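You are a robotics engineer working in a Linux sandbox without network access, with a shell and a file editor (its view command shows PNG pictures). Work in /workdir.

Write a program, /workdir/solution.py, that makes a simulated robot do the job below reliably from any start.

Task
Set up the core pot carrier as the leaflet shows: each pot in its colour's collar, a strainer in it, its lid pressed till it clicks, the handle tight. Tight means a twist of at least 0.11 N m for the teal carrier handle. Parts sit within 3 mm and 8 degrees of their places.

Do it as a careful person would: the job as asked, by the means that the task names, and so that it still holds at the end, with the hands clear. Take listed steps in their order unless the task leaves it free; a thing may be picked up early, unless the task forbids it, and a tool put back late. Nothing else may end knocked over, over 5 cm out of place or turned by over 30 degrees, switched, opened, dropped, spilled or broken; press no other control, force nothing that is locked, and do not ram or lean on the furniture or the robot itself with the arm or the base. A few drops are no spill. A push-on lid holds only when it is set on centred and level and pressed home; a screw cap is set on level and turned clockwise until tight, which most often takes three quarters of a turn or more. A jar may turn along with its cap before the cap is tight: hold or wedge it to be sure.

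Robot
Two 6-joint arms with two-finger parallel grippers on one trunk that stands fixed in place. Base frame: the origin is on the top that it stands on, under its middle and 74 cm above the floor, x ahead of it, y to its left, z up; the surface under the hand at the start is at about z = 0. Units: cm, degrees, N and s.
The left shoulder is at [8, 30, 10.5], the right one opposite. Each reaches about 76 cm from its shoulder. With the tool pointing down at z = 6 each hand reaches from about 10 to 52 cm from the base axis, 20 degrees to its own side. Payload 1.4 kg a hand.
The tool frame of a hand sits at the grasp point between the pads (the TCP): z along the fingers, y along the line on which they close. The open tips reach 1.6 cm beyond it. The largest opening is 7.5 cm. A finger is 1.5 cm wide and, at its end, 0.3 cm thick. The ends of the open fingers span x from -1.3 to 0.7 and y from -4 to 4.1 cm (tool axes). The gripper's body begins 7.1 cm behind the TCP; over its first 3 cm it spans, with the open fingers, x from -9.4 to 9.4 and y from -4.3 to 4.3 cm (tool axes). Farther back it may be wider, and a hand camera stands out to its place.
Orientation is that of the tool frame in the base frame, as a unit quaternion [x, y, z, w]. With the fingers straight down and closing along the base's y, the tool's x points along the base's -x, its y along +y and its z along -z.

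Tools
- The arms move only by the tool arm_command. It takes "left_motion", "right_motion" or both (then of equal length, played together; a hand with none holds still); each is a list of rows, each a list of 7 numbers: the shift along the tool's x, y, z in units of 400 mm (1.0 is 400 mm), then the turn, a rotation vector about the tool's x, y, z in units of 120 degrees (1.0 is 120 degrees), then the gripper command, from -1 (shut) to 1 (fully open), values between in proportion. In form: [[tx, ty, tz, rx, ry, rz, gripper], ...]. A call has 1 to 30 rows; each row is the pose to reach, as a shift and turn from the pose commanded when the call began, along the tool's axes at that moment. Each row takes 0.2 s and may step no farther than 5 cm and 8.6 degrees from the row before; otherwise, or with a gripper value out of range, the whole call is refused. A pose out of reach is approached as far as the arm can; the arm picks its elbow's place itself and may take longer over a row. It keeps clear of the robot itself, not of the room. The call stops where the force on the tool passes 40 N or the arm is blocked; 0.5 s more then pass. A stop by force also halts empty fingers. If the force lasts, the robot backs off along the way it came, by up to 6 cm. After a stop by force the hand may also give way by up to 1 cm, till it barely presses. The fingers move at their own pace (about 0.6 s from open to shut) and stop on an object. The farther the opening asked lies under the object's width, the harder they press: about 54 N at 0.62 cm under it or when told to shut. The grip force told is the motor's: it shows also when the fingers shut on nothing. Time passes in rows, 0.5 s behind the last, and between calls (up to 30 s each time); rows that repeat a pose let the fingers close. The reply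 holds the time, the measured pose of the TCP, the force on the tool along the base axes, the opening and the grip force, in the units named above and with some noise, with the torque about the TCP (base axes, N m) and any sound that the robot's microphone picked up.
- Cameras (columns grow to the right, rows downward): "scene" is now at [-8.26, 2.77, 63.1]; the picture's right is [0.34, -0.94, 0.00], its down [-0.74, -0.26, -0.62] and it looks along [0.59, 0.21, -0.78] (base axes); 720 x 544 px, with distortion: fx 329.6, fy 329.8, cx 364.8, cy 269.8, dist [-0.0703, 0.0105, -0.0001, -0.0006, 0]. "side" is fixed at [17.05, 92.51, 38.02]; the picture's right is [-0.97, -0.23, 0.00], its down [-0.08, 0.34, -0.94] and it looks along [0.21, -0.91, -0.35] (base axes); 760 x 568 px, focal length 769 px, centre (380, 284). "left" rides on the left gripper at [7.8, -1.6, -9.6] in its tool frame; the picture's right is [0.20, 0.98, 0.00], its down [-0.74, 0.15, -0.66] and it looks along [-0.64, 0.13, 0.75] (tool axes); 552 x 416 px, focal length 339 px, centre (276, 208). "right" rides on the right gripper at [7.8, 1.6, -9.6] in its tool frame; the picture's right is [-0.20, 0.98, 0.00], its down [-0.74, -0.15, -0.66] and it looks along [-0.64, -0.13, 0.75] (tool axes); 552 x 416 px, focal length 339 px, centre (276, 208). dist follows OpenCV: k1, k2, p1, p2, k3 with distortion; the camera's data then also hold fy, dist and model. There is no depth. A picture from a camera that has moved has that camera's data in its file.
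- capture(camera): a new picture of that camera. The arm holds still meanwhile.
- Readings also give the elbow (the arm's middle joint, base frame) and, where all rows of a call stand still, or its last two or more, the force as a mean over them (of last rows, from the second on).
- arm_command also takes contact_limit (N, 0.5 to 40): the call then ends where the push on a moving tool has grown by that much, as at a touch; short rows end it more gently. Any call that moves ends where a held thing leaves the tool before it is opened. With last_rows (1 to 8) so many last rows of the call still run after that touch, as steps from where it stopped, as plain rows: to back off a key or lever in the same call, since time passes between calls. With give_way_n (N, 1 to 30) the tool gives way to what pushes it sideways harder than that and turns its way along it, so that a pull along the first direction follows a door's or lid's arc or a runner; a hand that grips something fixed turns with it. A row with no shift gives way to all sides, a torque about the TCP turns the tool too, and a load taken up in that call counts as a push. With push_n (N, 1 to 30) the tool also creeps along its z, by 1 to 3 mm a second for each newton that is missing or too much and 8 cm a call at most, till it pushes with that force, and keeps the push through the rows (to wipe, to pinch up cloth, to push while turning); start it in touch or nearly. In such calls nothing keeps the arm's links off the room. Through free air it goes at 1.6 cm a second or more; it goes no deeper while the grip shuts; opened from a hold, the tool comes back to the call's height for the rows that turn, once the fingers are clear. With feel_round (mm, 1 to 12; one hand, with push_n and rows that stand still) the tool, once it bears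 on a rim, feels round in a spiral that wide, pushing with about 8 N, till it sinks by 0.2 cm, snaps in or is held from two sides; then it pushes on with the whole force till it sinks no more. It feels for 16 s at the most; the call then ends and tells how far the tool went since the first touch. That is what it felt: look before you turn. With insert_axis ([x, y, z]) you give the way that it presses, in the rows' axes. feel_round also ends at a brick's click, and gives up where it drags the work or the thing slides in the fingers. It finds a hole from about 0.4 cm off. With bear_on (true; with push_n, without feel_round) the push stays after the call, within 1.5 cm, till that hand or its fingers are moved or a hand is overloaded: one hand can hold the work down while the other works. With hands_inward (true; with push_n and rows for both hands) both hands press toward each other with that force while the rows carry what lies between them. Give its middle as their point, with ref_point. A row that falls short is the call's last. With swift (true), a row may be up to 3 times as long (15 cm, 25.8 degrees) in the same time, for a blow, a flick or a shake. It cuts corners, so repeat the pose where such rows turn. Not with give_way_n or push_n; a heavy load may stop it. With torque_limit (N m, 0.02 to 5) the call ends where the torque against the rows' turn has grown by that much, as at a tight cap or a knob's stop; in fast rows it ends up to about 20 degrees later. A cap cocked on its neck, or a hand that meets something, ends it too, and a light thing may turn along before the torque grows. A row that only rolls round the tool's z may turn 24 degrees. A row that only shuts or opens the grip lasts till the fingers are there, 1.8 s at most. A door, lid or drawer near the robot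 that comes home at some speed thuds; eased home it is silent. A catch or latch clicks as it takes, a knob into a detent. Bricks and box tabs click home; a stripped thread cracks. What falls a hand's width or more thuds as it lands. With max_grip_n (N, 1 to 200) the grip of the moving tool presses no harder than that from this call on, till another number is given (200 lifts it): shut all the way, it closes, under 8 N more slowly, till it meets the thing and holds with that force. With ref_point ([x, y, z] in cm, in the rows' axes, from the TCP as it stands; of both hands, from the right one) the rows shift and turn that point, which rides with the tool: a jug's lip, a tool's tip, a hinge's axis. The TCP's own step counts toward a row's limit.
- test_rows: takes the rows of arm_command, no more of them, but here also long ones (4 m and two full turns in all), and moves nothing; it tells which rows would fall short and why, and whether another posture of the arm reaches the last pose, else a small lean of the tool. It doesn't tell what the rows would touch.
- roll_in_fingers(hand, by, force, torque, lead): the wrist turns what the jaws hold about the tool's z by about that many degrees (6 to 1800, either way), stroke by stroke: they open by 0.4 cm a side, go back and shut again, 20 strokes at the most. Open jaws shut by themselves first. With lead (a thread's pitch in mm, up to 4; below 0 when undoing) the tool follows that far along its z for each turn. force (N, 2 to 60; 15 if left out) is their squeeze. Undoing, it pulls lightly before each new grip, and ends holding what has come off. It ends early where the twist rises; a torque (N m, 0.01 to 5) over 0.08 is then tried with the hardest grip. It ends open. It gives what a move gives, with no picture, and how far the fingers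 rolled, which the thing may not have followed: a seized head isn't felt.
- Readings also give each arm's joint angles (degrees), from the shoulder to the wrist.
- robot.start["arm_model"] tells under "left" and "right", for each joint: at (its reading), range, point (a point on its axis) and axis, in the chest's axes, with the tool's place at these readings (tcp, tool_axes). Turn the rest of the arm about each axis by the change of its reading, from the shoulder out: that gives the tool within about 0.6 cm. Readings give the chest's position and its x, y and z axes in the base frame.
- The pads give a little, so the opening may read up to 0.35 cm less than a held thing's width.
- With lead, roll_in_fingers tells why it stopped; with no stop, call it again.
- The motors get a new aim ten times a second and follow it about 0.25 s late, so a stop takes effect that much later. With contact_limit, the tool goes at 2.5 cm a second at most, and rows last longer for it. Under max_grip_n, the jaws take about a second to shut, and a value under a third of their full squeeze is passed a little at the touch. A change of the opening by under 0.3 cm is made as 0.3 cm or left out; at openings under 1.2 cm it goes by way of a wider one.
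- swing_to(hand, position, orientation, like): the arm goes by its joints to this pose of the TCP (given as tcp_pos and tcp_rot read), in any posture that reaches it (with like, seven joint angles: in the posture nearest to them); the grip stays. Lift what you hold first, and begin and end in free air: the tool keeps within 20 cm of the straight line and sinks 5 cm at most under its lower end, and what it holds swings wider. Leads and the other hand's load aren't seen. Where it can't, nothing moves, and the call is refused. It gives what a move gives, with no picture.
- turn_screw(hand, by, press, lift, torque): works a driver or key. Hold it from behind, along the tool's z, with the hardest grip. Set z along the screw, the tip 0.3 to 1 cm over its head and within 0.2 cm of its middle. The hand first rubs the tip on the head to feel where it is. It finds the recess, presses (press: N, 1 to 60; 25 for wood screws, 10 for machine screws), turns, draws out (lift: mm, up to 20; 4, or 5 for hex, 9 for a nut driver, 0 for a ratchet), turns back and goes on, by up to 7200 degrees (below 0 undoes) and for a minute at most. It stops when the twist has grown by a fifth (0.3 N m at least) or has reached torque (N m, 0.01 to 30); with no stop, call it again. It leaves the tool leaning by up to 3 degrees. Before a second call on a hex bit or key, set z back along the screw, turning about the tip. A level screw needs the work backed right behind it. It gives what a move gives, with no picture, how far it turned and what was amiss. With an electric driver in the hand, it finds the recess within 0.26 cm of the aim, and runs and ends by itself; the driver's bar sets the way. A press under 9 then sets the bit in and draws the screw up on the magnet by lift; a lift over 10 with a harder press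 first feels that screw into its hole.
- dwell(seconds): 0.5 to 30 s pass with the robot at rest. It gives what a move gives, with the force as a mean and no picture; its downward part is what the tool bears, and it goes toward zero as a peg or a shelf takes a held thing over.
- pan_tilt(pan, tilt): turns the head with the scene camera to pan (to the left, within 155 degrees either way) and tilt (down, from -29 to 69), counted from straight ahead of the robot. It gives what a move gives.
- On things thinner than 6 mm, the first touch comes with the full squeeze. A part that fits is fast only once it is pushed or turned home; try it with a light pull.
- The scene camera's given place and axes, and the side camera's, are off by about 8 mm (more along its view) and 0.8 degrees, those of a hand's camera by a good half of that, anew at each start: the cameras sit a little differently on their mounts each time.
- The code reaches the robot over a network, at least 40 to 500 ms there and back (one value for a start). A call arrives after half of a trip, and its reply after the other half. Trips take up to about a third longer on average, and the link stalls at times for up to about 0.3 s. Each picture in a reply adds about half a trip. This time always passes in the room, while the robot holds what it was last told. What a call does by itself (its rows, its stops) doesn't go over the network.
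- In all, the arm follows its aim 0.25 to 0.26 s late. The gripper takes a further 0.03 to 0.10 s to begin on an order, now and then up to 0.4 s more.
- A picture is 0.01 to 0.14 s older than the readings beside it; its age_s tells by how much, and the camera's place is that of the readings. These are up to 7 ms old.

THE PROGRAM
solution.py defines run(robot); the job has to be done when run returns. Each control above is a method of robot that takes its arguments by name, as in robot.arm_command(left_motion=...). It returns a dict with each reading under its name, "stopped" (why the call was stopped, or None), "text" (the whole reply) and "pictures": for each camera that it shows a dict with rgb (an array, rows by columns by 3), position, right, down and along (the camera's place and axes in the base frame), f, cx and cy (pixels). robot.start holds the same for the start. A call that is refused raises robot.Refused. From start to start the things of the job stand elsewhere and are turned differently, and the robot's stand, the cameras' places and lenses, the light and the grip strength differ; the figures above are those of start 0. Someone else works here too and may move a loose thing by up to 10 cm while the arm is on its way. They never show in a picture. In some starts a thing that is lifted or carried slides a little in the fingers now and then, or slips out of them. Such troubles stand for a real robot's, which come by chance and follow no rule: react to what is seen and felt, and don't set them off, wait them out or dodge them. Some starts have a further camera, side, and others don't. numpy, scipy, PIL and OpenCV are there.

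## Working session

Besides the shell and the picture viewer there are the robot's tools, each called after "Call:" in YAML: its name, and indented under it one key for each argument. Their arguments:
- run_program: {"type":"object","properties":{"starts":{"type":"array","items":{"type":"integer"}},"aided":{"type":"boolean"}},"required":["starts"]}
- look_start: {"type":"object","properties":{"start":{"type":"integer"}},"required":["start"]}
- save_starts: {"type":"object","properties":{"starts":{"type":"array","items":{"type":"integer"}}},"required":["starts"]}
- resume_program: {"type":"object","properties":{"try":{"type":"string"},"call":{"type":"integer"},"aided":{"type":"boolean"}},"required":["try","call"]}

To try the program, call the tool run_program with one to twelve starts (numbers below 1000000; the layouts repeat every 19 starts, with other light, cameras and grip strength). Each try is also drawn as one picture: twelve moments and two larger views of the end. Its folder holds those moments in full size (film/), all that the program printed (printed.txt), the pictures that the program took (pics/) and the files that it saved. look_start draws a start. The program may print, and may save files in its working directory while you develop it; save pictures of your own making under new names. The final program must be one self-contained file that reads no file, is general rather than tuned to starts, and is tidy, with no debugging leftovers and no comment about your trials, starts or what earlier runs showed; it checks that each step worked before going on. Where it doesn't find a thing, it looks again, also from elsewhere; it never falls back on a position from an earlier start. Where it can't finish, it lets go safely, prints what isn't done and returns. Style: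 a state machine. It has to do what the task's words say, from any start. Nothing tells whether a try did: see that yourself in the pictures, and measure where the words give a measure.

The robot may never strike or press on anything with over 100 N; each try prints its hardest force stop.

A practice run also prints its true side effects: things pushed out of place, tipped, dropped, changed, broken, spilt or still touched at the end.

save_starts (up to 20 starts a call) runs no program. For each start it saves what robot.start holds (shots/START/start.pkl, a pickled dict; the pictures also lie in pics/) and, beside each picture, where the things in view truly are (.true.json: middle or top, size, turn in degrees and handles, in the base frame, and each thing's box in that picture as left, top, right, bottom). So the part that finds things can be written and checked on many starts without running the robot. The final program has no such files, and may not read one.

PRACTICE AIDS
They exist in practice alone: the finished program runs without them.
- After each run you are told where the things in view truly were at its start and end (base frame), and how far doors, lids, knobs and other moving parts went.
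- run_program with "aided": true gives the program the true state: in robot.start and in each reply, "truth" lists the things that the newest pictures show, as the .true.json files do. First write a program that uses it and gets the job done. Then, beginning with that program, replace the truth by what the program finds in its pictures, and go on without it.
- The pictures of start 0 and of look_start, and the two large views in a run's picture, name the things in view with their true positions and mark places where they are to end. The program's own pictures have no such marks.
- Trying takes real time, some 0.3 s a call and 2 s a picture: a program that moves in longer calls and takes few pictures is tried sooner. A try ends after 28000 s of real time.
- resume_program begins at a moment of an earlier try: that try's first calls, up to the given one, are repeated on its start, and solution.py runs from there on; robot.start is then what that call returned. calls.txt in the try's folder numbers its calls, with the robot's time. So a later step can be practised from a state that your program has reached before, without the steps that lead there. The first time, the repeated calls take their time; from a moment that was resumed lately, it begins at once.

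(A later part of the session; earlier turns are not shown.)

```bash
cd /workdir && cat src/a_geometry.py src/c_belief.py src/e_bench.py
```

```text
"""Sets up the core pot carrier: pots into their collars, strainers in, lids on till they click, the handle tight.

The outlines of the disc and the parts are fitted to the pictures, and one Kalman filter keeps their poses
together with the errors of the arms and the cameras. The state machine Job takes one part after the other,
leads it into its seat by sight and checks it there; what is missing or amiss is looked for and done again.
"""
import cv2
import numpy as np
from scipy.linalg import block_diag
from scipy.spatial.transform import Rotation

# Lengths are in cm and angles in degrees, except where a name or comment says otherwise.
UP = np.array([0.0, 0.0, 1.0])
COLOURS = ("red", "orange", "yellow", "green", "blue", "purple")  # clockwise round the disc
HUES = dict(red=0, orange=25, yellow=49, green=137, blue=218, purple=267, teal=184)

DISC_RADIUS, DISC_TOP, COLLAR_CIRCLE = 8.11, 1.3, 5.6
COLLAR_OUTER, COLLAR_INNER, COLLAR_TOP = 2.03, 1.69, 2.2
STUD_TOP, TRAY_TOP = 2.1, 0.37
SHAPES = dict(pot=(1.615, 2.97, 1.4), strainer=(1.295, 3.45, 1.06), lid=(1.89, 1.74, 1.66))  # radius, height, bore
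HANDLE = ((1.19, 0.0, 1.18), (0.65, 1.18, 5.7), (1.12, 5.7, 5.88), (1.32, 5.88, 7.03), (1.12, 7.03, 7.2))  # radius, from, to
SEAT = dict(pot=DISC_TOP, strainer=1.78, lid=3.72, handle=DISC_TOP)  # height of a part's foot on the carrier
POT_RIM = SEAT["pot"] + SHAPES["pot"][1]


def unit(v):
    v = np.asarray(v, float)
    return v / np.maximum(np.linalg.norm(v, axis=-1, keepdims=True), 1e-12)


def wrap(angle):
    return (np.asarray(angle) + 180.0) % 360.0 - 180.0


def bearing(v):
    v = np.asarray(v)
    return np.degrees(np.arctan2(v[..., 1], v[..., 0]))


def heading(angle):
    a = np.radians(angle)
    return np.stack([np.cos(a), np.sin(a), np.zeros_like(a)], -1)


def span(a, b):
    """Horizontal distance."""
    return np.linalg.norm(np.asarray(a)[..., :2] - np.asarray(b)[..., :2], axis=-1)


def at_height(p, z):
    return np.array([p[0], p[1], z], float)


def angle_between(a, b):
    return float(np.degrees(np.arccos(np.clip(unit(a) @ unit(b), -1, 1))))


def ramp(x, low, high):
    return np.clip((x - low) / (high - low), 0.0, 1.0)


def about(axis, angle):
    """Rotation matrices about the base axis 0, 1 or 2."""
    a = np.radians(angle)
    i, j = (axis + 1) % 3, (axis + 2) % 3
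    m = np.zeros(np.shape(a) + (3, 3))
    m[..., axis, axis] = 1
    m[..., i, i] = m[..., j, j] = np.cos(a)
    m[..., j, i] = np.sin(a)
    m[..., i, j] = -np.sin(a)
    return m


def skew(v):
    return np.cross(np.eye(3), v)


def turn(rotvec):
    return Rotation.from_rotvec(rotvec).as_matrix()


def rotvec(matrix):
    return Rotation.from_matrix(matrix).as_rotvec()


def turn_onto(a, b):
    """The smallest rotation that takes direction a to direction b."""
    axis = np.cross(unit(a), unit(b))
    if np.linalg.norm(axis) < 1e-9:
        axis = np.cross(a, [0.6, 0.8, 0.1])
    return turn(unit(axis) * np.radians(angle_between(a, b)))


def pointing(yaw, lean):
    """Tool axes with a level closing line: fingers down, their tips swung by lean toward yaw."""
    return about(2, yaw) @ about(1, 180.0 - np.asarray(lean, float))


class Pose:
    """Axes (as columns) and origin of a frame."""

    def __init__(self, axes, origin):
        self.R, self.p = np.array(axes, float), np.array(origin, float)

    def __matmul__(self, other):
        return Pose(self.R @ other.R, self.R @ other.p + self.p)

    def __call__(self, points):
        return np.asarray(points) @ self.R.T + self.p

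    def inverse(self):
        return Pose(self.R.T, -self.R.T @ self.p)

    def shifted(self, shift):
        return Pose(self.R, self.p + shift)

    def moved(self, step):
        """Shifted by step[:3] and turned about its origin by the rotation vector step[3:] (radians)."""
        return Pose(turn(step[3:]) @ self.R, self.p + step[:3])

    def step_from(self, other):
        return np.r_[self.p - other.p, rotvec(self.R @ other.R.T)]

    @property
    def axis(self):
        return self.R[:, 2]


def upright(point, yaw=0.0):
    return Pose(about(2, yaw), point)


def bends(angles):
    """Turns the slopes of an arm's links into the angles between them."""
    return np.concatenate([angles[..., :2], np.diff(angles[..., 1:4]), angles[..., 4:]], -1)


def unbend(angles):
    return np.concatenate([angles[..., :1], np.cumsum(angles[..., 1:4], -1), angles[..., 4:]], -1)


class Chain:
    """An arm's links. Its angles are: bearing of the arm's plane; slopes of upper arm, forearm and
    wrist link from the vertical; side lean and roll of the tool."""

    def __init__(self, model, chest):
        point, at = np.array(model["point"]) + chest, model["at"]
        axis, tool = np.array(model["axis"]), np.array(model["tool_axes"]).T
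        wrist = point[5] + axis[5] * ((point[6] - point[5]) @ axis[5])
        self.base, self.footing = at_height(point[0], 0.0), np.eye(3)
        self.shoulder = (span(point[1], point[0]), point[1][2])
        self.links = np.linalg.norm([point[3] - point[1], point[4] - point[3], wrist - point[4]], axis=1)
        self.reach = tool.T @ (np.array(model["tcp"]) + chest - wrist)
        self.crook = at[1] + at[3] - angle_between(point[4] - point[3], UP)
        limits = np.array(model["range"])
        self.limits = np.array([np.sort(limits[0] * axis[0][2]), limits[1],
                                (self.crook + 14, limits[3][1]), limits[4], limits[5] - 90, limits[6]])

    def joints(self, angles):
        """Places of shoulder, elbow, forearm's end and wrist."""
        out, up = heading(angles[..., 0]) @ self.footing.T, self.footing[:, 2]
        points = [self.base + out * self.shoulder[0] + up * self.shoulder[1]]
        for k, length in enumerate(self.links):
            slope = np.radians(angles[..., k + 1, None])
            points.append(points[-1] + length * (out * np.sin(slope) + up * np.cos(slope)))
        return points

    def forward(self, angles):
        R = self.footing @ about(2, angles[..., 0]) @ about(1, angles[..., 3]) @ about(0, angles[..., 4]) @ about(2, angles[..., 5])
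        return R, self.joints(angles)[3] + R @ self.reach

    def inverse(self, R, p):
        wrist = (p - R @ self.reach - self.base) @ self.footing
        swing = bearing(wrist)
        M = about(2, -swing) @ self.footing.T @ R
        slope = np.arctan2(M[..., 0, 2], M[..., 2, 2]) % (2 * np.pi)
        out = np.hypot(wrist[..., 0], wrist[..., 1]) - self.shoulder[0] - self.links[2] * np.sin(slope)
        up = wrist[..., 2] - self.shoulder[1] - self.links[2] * np.cos(slope)
        far, (l1, l2) = np.hypot(out, up), self.links[:2]
        line = np.arctan2(out, up)
        upper = line - np.arccos(np.clip((far ** 2 + l1 ** 2 - l2 ** 2) / (2 * far * l1), -1, 1))
        fore = line + np.arccos(np.clip((far ** 2 + l2 ** 2 - l1 ** 2) / (2 * far * l2), -1, 1))
        side, roll = -np.arcsin(np.clip(M[..., 1, 2], -1, 1)), np.arctan2(M[..., 1, 0], M[..., 1, 1])
        return np.stack([swing, *np.degrees([upper, fore, slope, side, roll])], -1)

    def margin(self, angles):
        """How far the nearest joint is from its end."""
        q = bends(angles) + (0, 0, self.crook, -self.crook, 0, 0)
        return np.minimum(q - self.limits[:, 0], self.limits[:, 1] - q).min(-1)
# ---------------------------------------------------------------------------------------------- believing

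class Frame:
    """Something with an uncertain pose in the frame of its parent, or of the base if it has none."""

    def __init__(self, belief, parent, local, doubt):
        self.parent, self.local = parent, local
        belief.enrol(self, doubt)

    def pose(self):
        return self.parent.pose() @ self.local if self.parent else self.local

    def slopes(self, pivot):
        """How a frame at pivot that it carries moves with its errors."""
        R = self.parent.pose().R if self.parent else np.eye(3)
        return np.block([[R, -skew(pivot - self.pose().p) @ R], [np.zeros((3, 3)), R]])

    def nudge(self, step):
        self.local = self.local.moved(step)


class Belief:
    """One Kalman filter over the errors of the arms, the cameras and the things."""

    def __init__(self):
        self.members, self.P = [], np.zeros((0, 0))

    def enrol(self, member, doubt):
        member.slot = np.arange(len(self.P), len(self.P) + len(doubt))
        self.members.append(member)
        self.P = block_diag(self.P, doubt)

    def loosen(self, slot, doubt, kept=1.0):
        """Scales the errors in slot by kept and adds fresh doubt to them."""
        kept = np.broadcast_to(kept, len(slot))
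        self.P[slot] *= kept[:, None]
        self.P[:, slot] *= kept
        self.P[np.ix_(slot, slot)] += doubt

    def slopes(self, frame, other):
        """How the frame moves against the other with each error."""
        pivot, J = frame.pose().p, np.zeros((6, len(self.P)))
        for link, sign in ((frame, 1), (other, -1)):
            while link:
                J[:, link.slot] += sign * link.slopes(pivot)
                link = link.parent
        return J

    def doubt(self, frame, other):
        J = self.slopes(frame, other)
        return J @ self.P @ J.T

    def attach(self, frame, parent):
        """Lets the frame ride with another parent from now on."""
        into = parent.pose().inverse() if parent else upright(np.zeros(3))
        J = block_diag(into.R, into.R) @ self.slopes(frame, parent)
        rows = J @ self.P
        self.P[frame.slot], self.P[:, frame.slot] = rows, rows.T
        self.P[np.ix_(frame.slot, frame.slot)] = rows @ J.T
        frame.parent, frame.local = parent, into @ frame.pose()

    def absorb(self, frame, camera, fit, noise):
        """Takes in a fit that was made with the frame's pose as its prior, and with doubt plus noise."""
        J = self.slopes(frame, camera)
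        cross = self.P @ J.T
        doubt = J @ cross + noise
        pull = (fit.information + np.linalg.inv(doubt)) @ fit.pose.step_from(frame.pose())
        gain = cross @ np.linalg.inv(np.eye(6) + fit.information @ doubt)
        self.P -= gain @ fit.information @ cross.T
        self.P = (self.P + self.P.T) / 2
        for member in self.members:
            member.nudge(gain[member.slot] @ pull)
# ---------------------------------------------------------------------------------------------- the bench

FIXED = spread(1e-3, 1e-3)
ANYWHERE = spread((3, 3, 0.01), 0.02)
MAP_STEP = 0.4
CLOSE = 36.0  # from this near a camera makes out a part's posture


class Thing(Frame):
    """The disc or a part. Its parent is the arm that holds it, the disc once it is seated, or nothing."""

    def __init__(self, belief, kind, colour=None):
        super().__init__(belief, None, upright(np.zeros(3)), FIXED)
        self.belief, self.kind, self.colour = belief, kind, colour
        self.drums = [] if kind == "disc" else part_drums(kind, colour)
        self.known = self.fast = False
        self.home = False  # it has clicked, or has been turned tight
        self.vague = kind == "handle"  # its posture has yet to be seen from close by
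        self.berth, self.tries, self.stuck, self.unseen = None, 0, 0, 0

    def __str__(self):
        return " ".join(word for word in (self.colour or self.berth, self.kind) if word)

    def put(self, parent, local, doubt):
        self.parent, self.local, self.known = parent, local, True
        self.belief.loosen(self.slot, doubt, 0.0)

    @property
    def loose(self):
        return self.known and self.parent is None

    @property
    def tilt(self):
        return angle_between(self.pose().axis, UP)

    @property
    def radius(self):
        return max(drum.radius for drum in self.drums)

    @property
    def height(self):
        return max(drum.high for drum in self.drums)

    def middle(self):
        return self.pose()((0, 0, self.height / 2))

    def cocked(self):
        """The poses in which a lid hangs aslant on its pot's rim."""
        tips = [turn(np.radians(23) * heading(yaw + 90)) @ self.pose().R for yaw in np.arange(0.0, 360, 30)]
        return [Pose(R, at_height(self.pose().p + 0.9 * R[:, 2], 5.2) - R[:, 2] * self.height / 2) for R in tips]

    def resting(self, place, yaw, tilt):
        """Its pose when tipped by tilt toward yaw, with its middle over the place and its lowest edge on it."""
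        R = about(2, yaw) @ about(1, tilt)
        lowest = min(z * R[2, 2] - drum.radius * abs(R[2, 0]) for drum in self.drums for z in (drum.low, drum.high))
        return Pose(R, place - at_height(R[:, 2] * self.height / 2, lowest))


class Bench:
    """What is known of the table and of the things on it, and the ways to learn more from pictures."""

    def __init__(self, robot):
        self.belief = Belief()
        self.link = Link(robot, self.belief)
        self.arms = self.link.arms
        self.head = Frame(self.belief, None, camera_pose(robot.start["pictures"]["scene"]), FIXED)
        self.scene = Camera(self.belief, "scene", self.head, upright(np.zeros(3)), spread(0.7, 0.7))
        self.disc = Thing(self.belief, "disc")
        self.parts = [Thing(self.belief, kind, colour if kind == "pot" else None) for kind in SHAPES for colour in COLOURS]
        self.parts.append(Thing(self.belief, "handle"))
        self.posts = [Drum(None, 5.3, 0, 11, middle=arm.model.base) for arm in self.arms] + [Drum(None, 6.5, 0, 80, middle=(-6, 0))]
        self.leaflet = self.cloth = None
        self.rim = np.zeros((0, 2), np.float32)
        self.grid = level_grid((25, 0), 90, MAP_STEP)
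        self.bare, self.usable = np.zeros((2,) + self.grid.shape[:2], bool)
        self.places = np.zeros((0, 3))
        self.refill()

    def seated(self, kind, colour):
        return next((part for part in self.parts if part.kind == kind and part.berth == colour), None)

    def filled(self):
        return {colour: [kind for kind in SHAPES if self.seated(kind, colour)] for colour in COLOURS}

    def refill(self):
        self.disc.drums = carrier_drums(self.filled())

    def view(self, picture, camera, fingers=False):
        if camera is self.scene:
            self.head.local = camera_pose(picture)
        else:
            camera.parent.note_pose(camera_pose(picture) @ camera.parent.mount.inverse())
        view = View(picture, camera)
        if fingers:
            self.find_fingers(view, camera.parent)
        for arm in self.arms:
            for hull in arm.hulls(arm is camera.parent):
                view.blind(hull)
        return view

    def look(self, camera, fingers=False):
        return self.view(self.link.call("capture", camera=camera.name)["pictures"][camera.name], camera, fingers)

    def find_fingers(self, view, arm):
        """Learns from the fingertips how the camera sits on the hand."""
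        noise = spread(0.03, 0.4)
        doubt = self.belief.doubt(arm, view.camera) + noise
        reaches = (20, 12, 7, 4, 3, 2) if np.trace(doubt[:3, :3]) > 0.05 else (5, 3, 2)
        fit = fit_outline(view, [Tips(arm.opening)], arm.pose(), doubt, reaches=reaches)
< truncated lines 371-406 >
...rt=None, least=0.5):
        """Measures the thing and takes the result in, if it is sound. Gives the fit's support then, else 0."""
        fit = self.measure(view, thing, start)
        if fit.support < least or fit.hits < 14 or fit.surprise > 30:
            return 0.0
        self.belief.absorb(thing, view.camera, fit, self.noise(view, thing))
        view.pose, thing.unseen = view.camera.pose(), 0
        return fit.support

    def recover(self, view, thing, extra, least=0.5, guesses=()):
        """Confirms a thing that may have shifted: extra is the doubt to add if it fits clearly better elsewhere."""
        plain, local, P = self.measure(view, thing), thing.local, self.belief.P.copy()
        if plain.support < 0.85:
            self.belief.loosen(thing.slot, extra)
            doubt = self.belief.doubt(thing, view.camera)
            slopes = pose_slopes(view, thing.middle()[None], thing.pose().p)[0]
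            inverse = np.linalg.inv(slopes @ doubt @ slopes.T)
            offsets = level_grid((0, 0), 60, 10).reshape(-1, 3)[:, :2]
            rarity = np.sum(offsets @ inverse * offsets, 1)
            offsets = offsets[np.argsort(rarity)[:min(21, np.sum(rarity < 8))]]
            starts = [thing.pose().moved(step) for step in offsets @ inverse @ slopes @ doubt] + list(guesses)
            fits = [self.measure(view, thing, start) for start in starts]
            best = max(fits, key=lambda fit: fit.merit - fit.surprise / 2)
            support = best.merit > plain.merit + 0.15 * plain.count + 2 and self.confirm(view, thing, best.pose, least)
            if support:
                return support
            thing.local, self.belief.P = local, P
        return self.confirm(view, thing, least=least - 0.1)

    def in_view(self, view, thing):
        """The share of the thing that the picture shows, were it where it is believed to be."""
        pose = thing.pose()
        points = np.vstack([pose(arc(drum.radius, z, step=45) + drum.middle) for drum in thing.drums
                            for z in (drum.high, (drum.low + drum.high) / 2)])
        shown = (view.sample(view.clear, view.project(points)) > 0.99) & ((points - view.pose.p) @ view.pose.axis > 3)
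        if shown.any():
            for drum, place in self.screens(view, thing):
                shown &= ~drum.hides(place.inverse()(points), place.inverse()(view.pose.p))
        return shown.mean()

    def ground(self, view, place, radius):
        """The height of what a part at the place rests on."""
        if self.disc.known and span(place, self.disc.pose().p) < DISC_RADIUS:
            return DISC_TOP
        tray, table = (template_score(view, at_height(place, 0)[None], arc(radius + 0.8, 0.2), stuff)[0][0]
                       for stuff in ("tray", "table"))
        return TRAY_TOP if tray > table else 0.0

    def find_disc(self, view):
        disc = self.disc
        if disc.known and np.trace(self.belief.doubt(disc, view.camera)[:3, :3]) < 0.5 and self.confirm(view, disc):
            return True
        around, extent = (disc.pose().p, 14) if disc.known else ((35, 0), 40)
        rough, score, collars = search_disc(view, self.filled(), around, extent)
        if score < 1.5 or len(collars) < 3:
            return False
        before = disc.known, disc.local, self.belief.P.copy()
        for moved in (False, True)[not disc.known:]:
            if moved:
                disc.put(None, rough, spread((3, 3, 0.01), (0.01, 0.01, 15)))
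            doubt = self.belief.doubt(disc, view.camera) + self.noise(view, disc)
            if self.confirm(view, disc, pose_from_collars(view, collars, disc.pose(), doubt, rough)):
                return True
        disc.known, disc.local, self.belief.P = before
        return False

    def open_places(self, but=None):
        """The places on the table where nothing else is known to be."""
        places = self.places
        for other in self.parts + [self.disc]:
            if other.loose and other is not but:
                places = places[span(places, other.middle()) > other.radius + 0.8]
        return places

    def settle(self, view, part, place):
        """Tries whether the part stands at the place."""
        part.put(None, upright(at_height(place, self.ground(view, place, part.radius))), ANYWHERE)
        part.known = bool(self.in_view(view, part) > 0.5 and self.confirm(view, part, part.pose(), 0.6))
        return part.known

    def find_again(self, view, part):
        """Looks for a loose part where it is believed to be. It is forgotten if it is clearly gone."""
        shown = self.in_view(view, part)
        if shown < 0.4:
            return False
        if part.vague:
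            return shown > 0.6 and self.rummage(view, part, part.middle(), 5)
        if np.trace(self.belief.doubt(part, view.camera)[:3, :3]) < 0.3 and self.confirm(view, part, least=0.6):
            return True
        was = part.pose().p
        stands = part.tilt < 4 and was[2] < 1
        if stands and part.kind in SHAPES:
            places = self.open_places(part)
            for place in search_standing(view, part.kind, part.drums[0].stuff, places[span(places, was) < 3])[:1]:
                if self.confirm(view, part, upright(at_height(place, was[2]))) or (shown > 0.7 and self.settle(view, part, place)):
                    return True
        elif self.recover(view, part, spread((1, 1, 0.01), 0.02) if stands else spread((1, 1, 0.1), 3), 0.6):
            return True
        part.known &= bool(shown < 0.8)
        return False

    def blobs(self, view, part):
        """Middle pixels and long directions of the patches on the table that may be the part, the largest first."""
        stuff = part.drums[0].stuff
        mask = cv2.morphologyEx(np.uint8(view.like(stuff) * view.clear > 0.5), cv2.MORPH_CLOSE, np.ones((3, 3), np.uint8))
        for other in self.parts + [self.disc]:
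            for drum in other.drums if other.known and other is not part else ():
                if drum.stuff == stuff or (drum.stuff, stuff) == ("disc", "strainer"):
                    rims = np.vstack([arc(drum.radius + 0.15, z, step=20) for z in (drum.low, drum.high)]) + drum.middle
                    if np.min((other.pose()(rims) - view.pose.p) @ view.pose.axis) > 2:
                        cv2.fillConvexPoly(mask, cv2.convexHull(np.int32(view.project(other.pose()(rims)))), 0)
        side_area = sum(2 * drum.radius * (drum.high - drum.low) for drum in part.drums)
        for pixels in patches(cv2.morphologyEx(mask, cv2.MORPH_OPEN, np.ones((3, 3), np.uint8)), 25)[:12]:
            places = view.on_level(pixels, part.radius + TRAY_TOP / 2)[:, :2]
            middle = at_height(places.mean(0), 0)
            area = len(pixels) * (np.linalg.norm(middle - view.pose.p) / view.focal[0]) ** 2
            if 0.35 < area / side_area < 3.5 and span(self.places, middle).min(initial=9) < part.height / 2:
                yield pixels.mean(0), bearing(np.linalg.eigh(np.cov(places.T))[1][:, 1])

    def postures(self, view, part, pixel, along, askew):
        """The poses, with their doubts, in which a part may rest behind the pixel: plainly, or else askew on something."""
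        place = view.on_level(pixel, part.radius + TRAY_TOP)
        floor = self.ground(view, place, part.radius + 0.5)
        if askew:
            floors = [floor] + [POT_RIM] * bool(span(place, self.disc.pose().p) < DISC_RADIUS + 2)
            ways = [(z, yaw, tilt) for z in floors for tilt in range(0, 181, 36) for yaw in range(0, 360, 45 if tilt % 180 else 360)]
        else:
            ways = [(floor, 0, 0), (floor, 0, 180)] + [(floor, along + yaw, 90) for yaw in range(0, 360, 30 if part.kind in SHAPES else 180)]
        for z, yaw, tilt in ways:
            pose = part.resting(z * UP, yaw, tilt)
            middle = pose(UP * part.height / 2)
            doubt = spread((1.2, 1.2, 1.0 if askew else 0.3), 15 if askew else (4, 4, 15), middle - pose.p)
            yield pose.shifted(view.on_level(pixel, middle[2]) - middle), doubt if askew or tilt == 90 or z > 1 else ANYWHERE

    def rummage(self, view, part, around=None, within=np.inf):
        """Looks for a part in whatever posture it may rest; it stays vague if it is seen from afar only."""
        before, options = (part.known, part.local, self.belief.P.copy()), []
        blobs = [blob for blob in self.blobs(view, part) if around is None or span(view.on_level(blob[0], around[2]), around) < within]
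        for askew in (False, True):
            for pixel, along in blobs:
                if not askew or np.linalg.norm(view.on_level(pixel, 2.0) - view.pose.p) < CLOSE:
                    for pose, doubt in self.postures(view, part, pixel, along, askew):
                        part.put(None, pose, doubt)
                        fit = self.measure(view, part)
                        options.append((fit.merit - fit.surprise - 0.12 * fit.count * askew, pose, doubt, fit))
            options.sort(key=lambda option: -option[0])
            if options and options[0][3].support > 0.75:
                break
        for _, pose, doubt, fit in options[:1]:
            part.put(None, pose, doubt)
            close = np.linalg.norm(part.middle() - view.pose.p) < CLOSE and self.in_view(view, part) > 0.6
            if self.confirm(view, part, fit.pose, 0.55 if close else 0.35):
                part.vague = not close
                return True
        part.known, part.local, self.belief.P = before
        part.known &= around is None
        return False

    def discover(self, view):
        """Looks all over the picture for the parts whose places aren't known."""
        missing = sorted((part for part in self.parts if not part.known), key=lambda part: part.vague)
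        for kind, stuff in dict.fromkeys((part.kind, part.drums[0].stuff) for part in missing if part.kind in SHAPES):
            wanted = [part for part in missing if part.drums[0].stuff == stuff]
            for place in search_standing(view, kind, stuff, self.open_places()):
                if wanted and self.settle(view, wanted[0], place):
                    wanted.pop(0)
        for part in missing:
            if part.vague and not part.known:
                self.rummage(view, part)

    def sweep(self, view):
        """Updates all loose things from the picture; gives the parts that it showed where they were expected."""
        if not self.disc.known or self.in_view(view, self.disc) > 0.5:
            self.find_disc(view)
        loose = sorted((part for part in self.parts if part.loose), key=lambda part: np.linalg.norm(part.middle() - view.pose.p))
        found = [part for part in loose if self.find_again(view, part)]
        for part in loose:
            part.vague |= part.kind == "handle" and not part.known
        if self.disc.known:
            self.discover(view)
        return found

    def chart(self, view):
        """Notes the table, its bare places and the large obstacles from a picture of the scene camera."""
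        rim = np.vstack([self.rim, table_outline(view)])
        if len(rim) > 2:
            self.rim = cv2.convexHull(rim)[:, 0]
        self.leaflet = search_leaflet(view) or self.leaflet
        self.bare |= view.sample(view.like("table") * view.clear, view.project(self.grid)) > 0.8
        usable = self.over_table(self.grid) > 0
        usable &= np.min([span(self.grid, arm.chain.base) for arm in self.arms], 0) < 70
        if self.leaflet:
            behind = self.leaflet.inverse()(self.grid)
            usable &= (behind[..., 0] < -0.5) | (abs(behind[..., 1]) > LEAFLET_WIDTH / 2 + 1 + 0.5 * behind[..., 0])
        self.usable, self.places = usable, self.grid[usable]
        for pixels in patches(view.like("cloth") * view.clear > 0.5, 900)[:3]:
            middle = view.on_level(pixels.mean(0), 4.0)
            radius = np.sqrt(len(pixels) / np.pi) * np.linalg.norm(middle - view.pose.p) / view.focal[0]
            if self.over_table(middle) > -4 and (self.cloth is None or radius > self.cloth[1]):
                self.cloth = middle, radius

    def over_table(self, points):
        """How far inside the table's edge the points are."""
        if len(self.rim) < 3:
            return np.zeros(np.shape(points)[:-1])
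        edges = unit(np.roll(self.rim, -1, 0) - self.rim)
        inward = np.stack([-edges[:, 1], edges[:, 0]], 1)
        return (points[..., :2] @ inward.T - np.sum(self.rim * inward, 1)).min(-1)

    def leeway(self, arm, angles, opening):
        """For each set of joint angles, the gap between the hand and the robot's posts, which the robot guards widely."""
        points, radii = arm.balls(angles, opening)
        return np.min([post.distance(points) - radii for post in self.posts], (0, 2))

    def clearance(self, arm, angles, opening, ignore=()):
        """For each set of joint angles, the least gap between the arm, with what it holds, and all else."""
        points, radii = arm.balls(angles, opening)
        shoulder, elbow = (joint[:, None] for joint in arm.chain.joints(angles)[:2])
        along = np.clip(np.sum((points - shoulder) * (elbow - shoulder), -1) / arm.chain.links[0] ** 2, 0, 1)
        own = np.linalg.norm(points - shoulder - along[..., None] * (elbow - shoulder), axis=-1) - 4.0 - radii
        gap = np.minimum(own[:, :-3].min(1), 2 * (points[..., 2] - radii).min(1))
        if arm.held and arm.held not in ignore:
            R, p = arm.chain.forward(angles)
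            ring = arm.held.local(np.vstack([arc(arm.held.radius, z, step=45) for z in (0, arm.held.height)]))
            points = np.concatenate([points, ring @ np.swapaxes(R, 1, 2) + p[:, None]], 1)
            radii = np.r_[radii, np.zeros(len(ring))]
            gap = np.minimum(gap, points[:, -len(ring):, 2].min(1) - 1.2)
        gaps = [post.distance(points) for post in self.posts]
        if self.disc.known:
            gaps.append(Drum(None, DISC_RADIUS, 0, 1.8, middle=self.disc.pose().p).distance(points))
        for part in self.parts:
            if part.known and part not in ignore and part is not arm.held:
                local = part.pose().inverse()(points)
                gaps += [drum.distance(local) for drum in part.drums]
        if self.leaflet:
            beyond = abs(self.leaflet.inverse()(points) - (8, 0, LEAFLET_HEIGHT / 2 - 5))
            beyond -= (8, LEAFLET_WIDTH / 2 + 0.5, LEAFLET_HEIGHT / 2 + 5)
            gaps.append(np.linalg.norm(np.maximum(beyond, 0), axis=-1) + np.minimum(beyond.max(-1), 0) - 0.7)
        balls = [self.cloth] if self.cloth else []
        for other in self.arms:
            if other is not arm:
                balls += [(Pose(*other.chain.forward(other.park))((-2, 0, -7)), 13)]
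                balls += [(joint, 9) for joint in other.chain.joints(other.park)]
        gaps += [np.linalg.norm(points - middle, axis=-1) - radius for middle, radius in balls]
        return np.minimum(gap, (np.min(gaps, 0) - radii).min(1))
```

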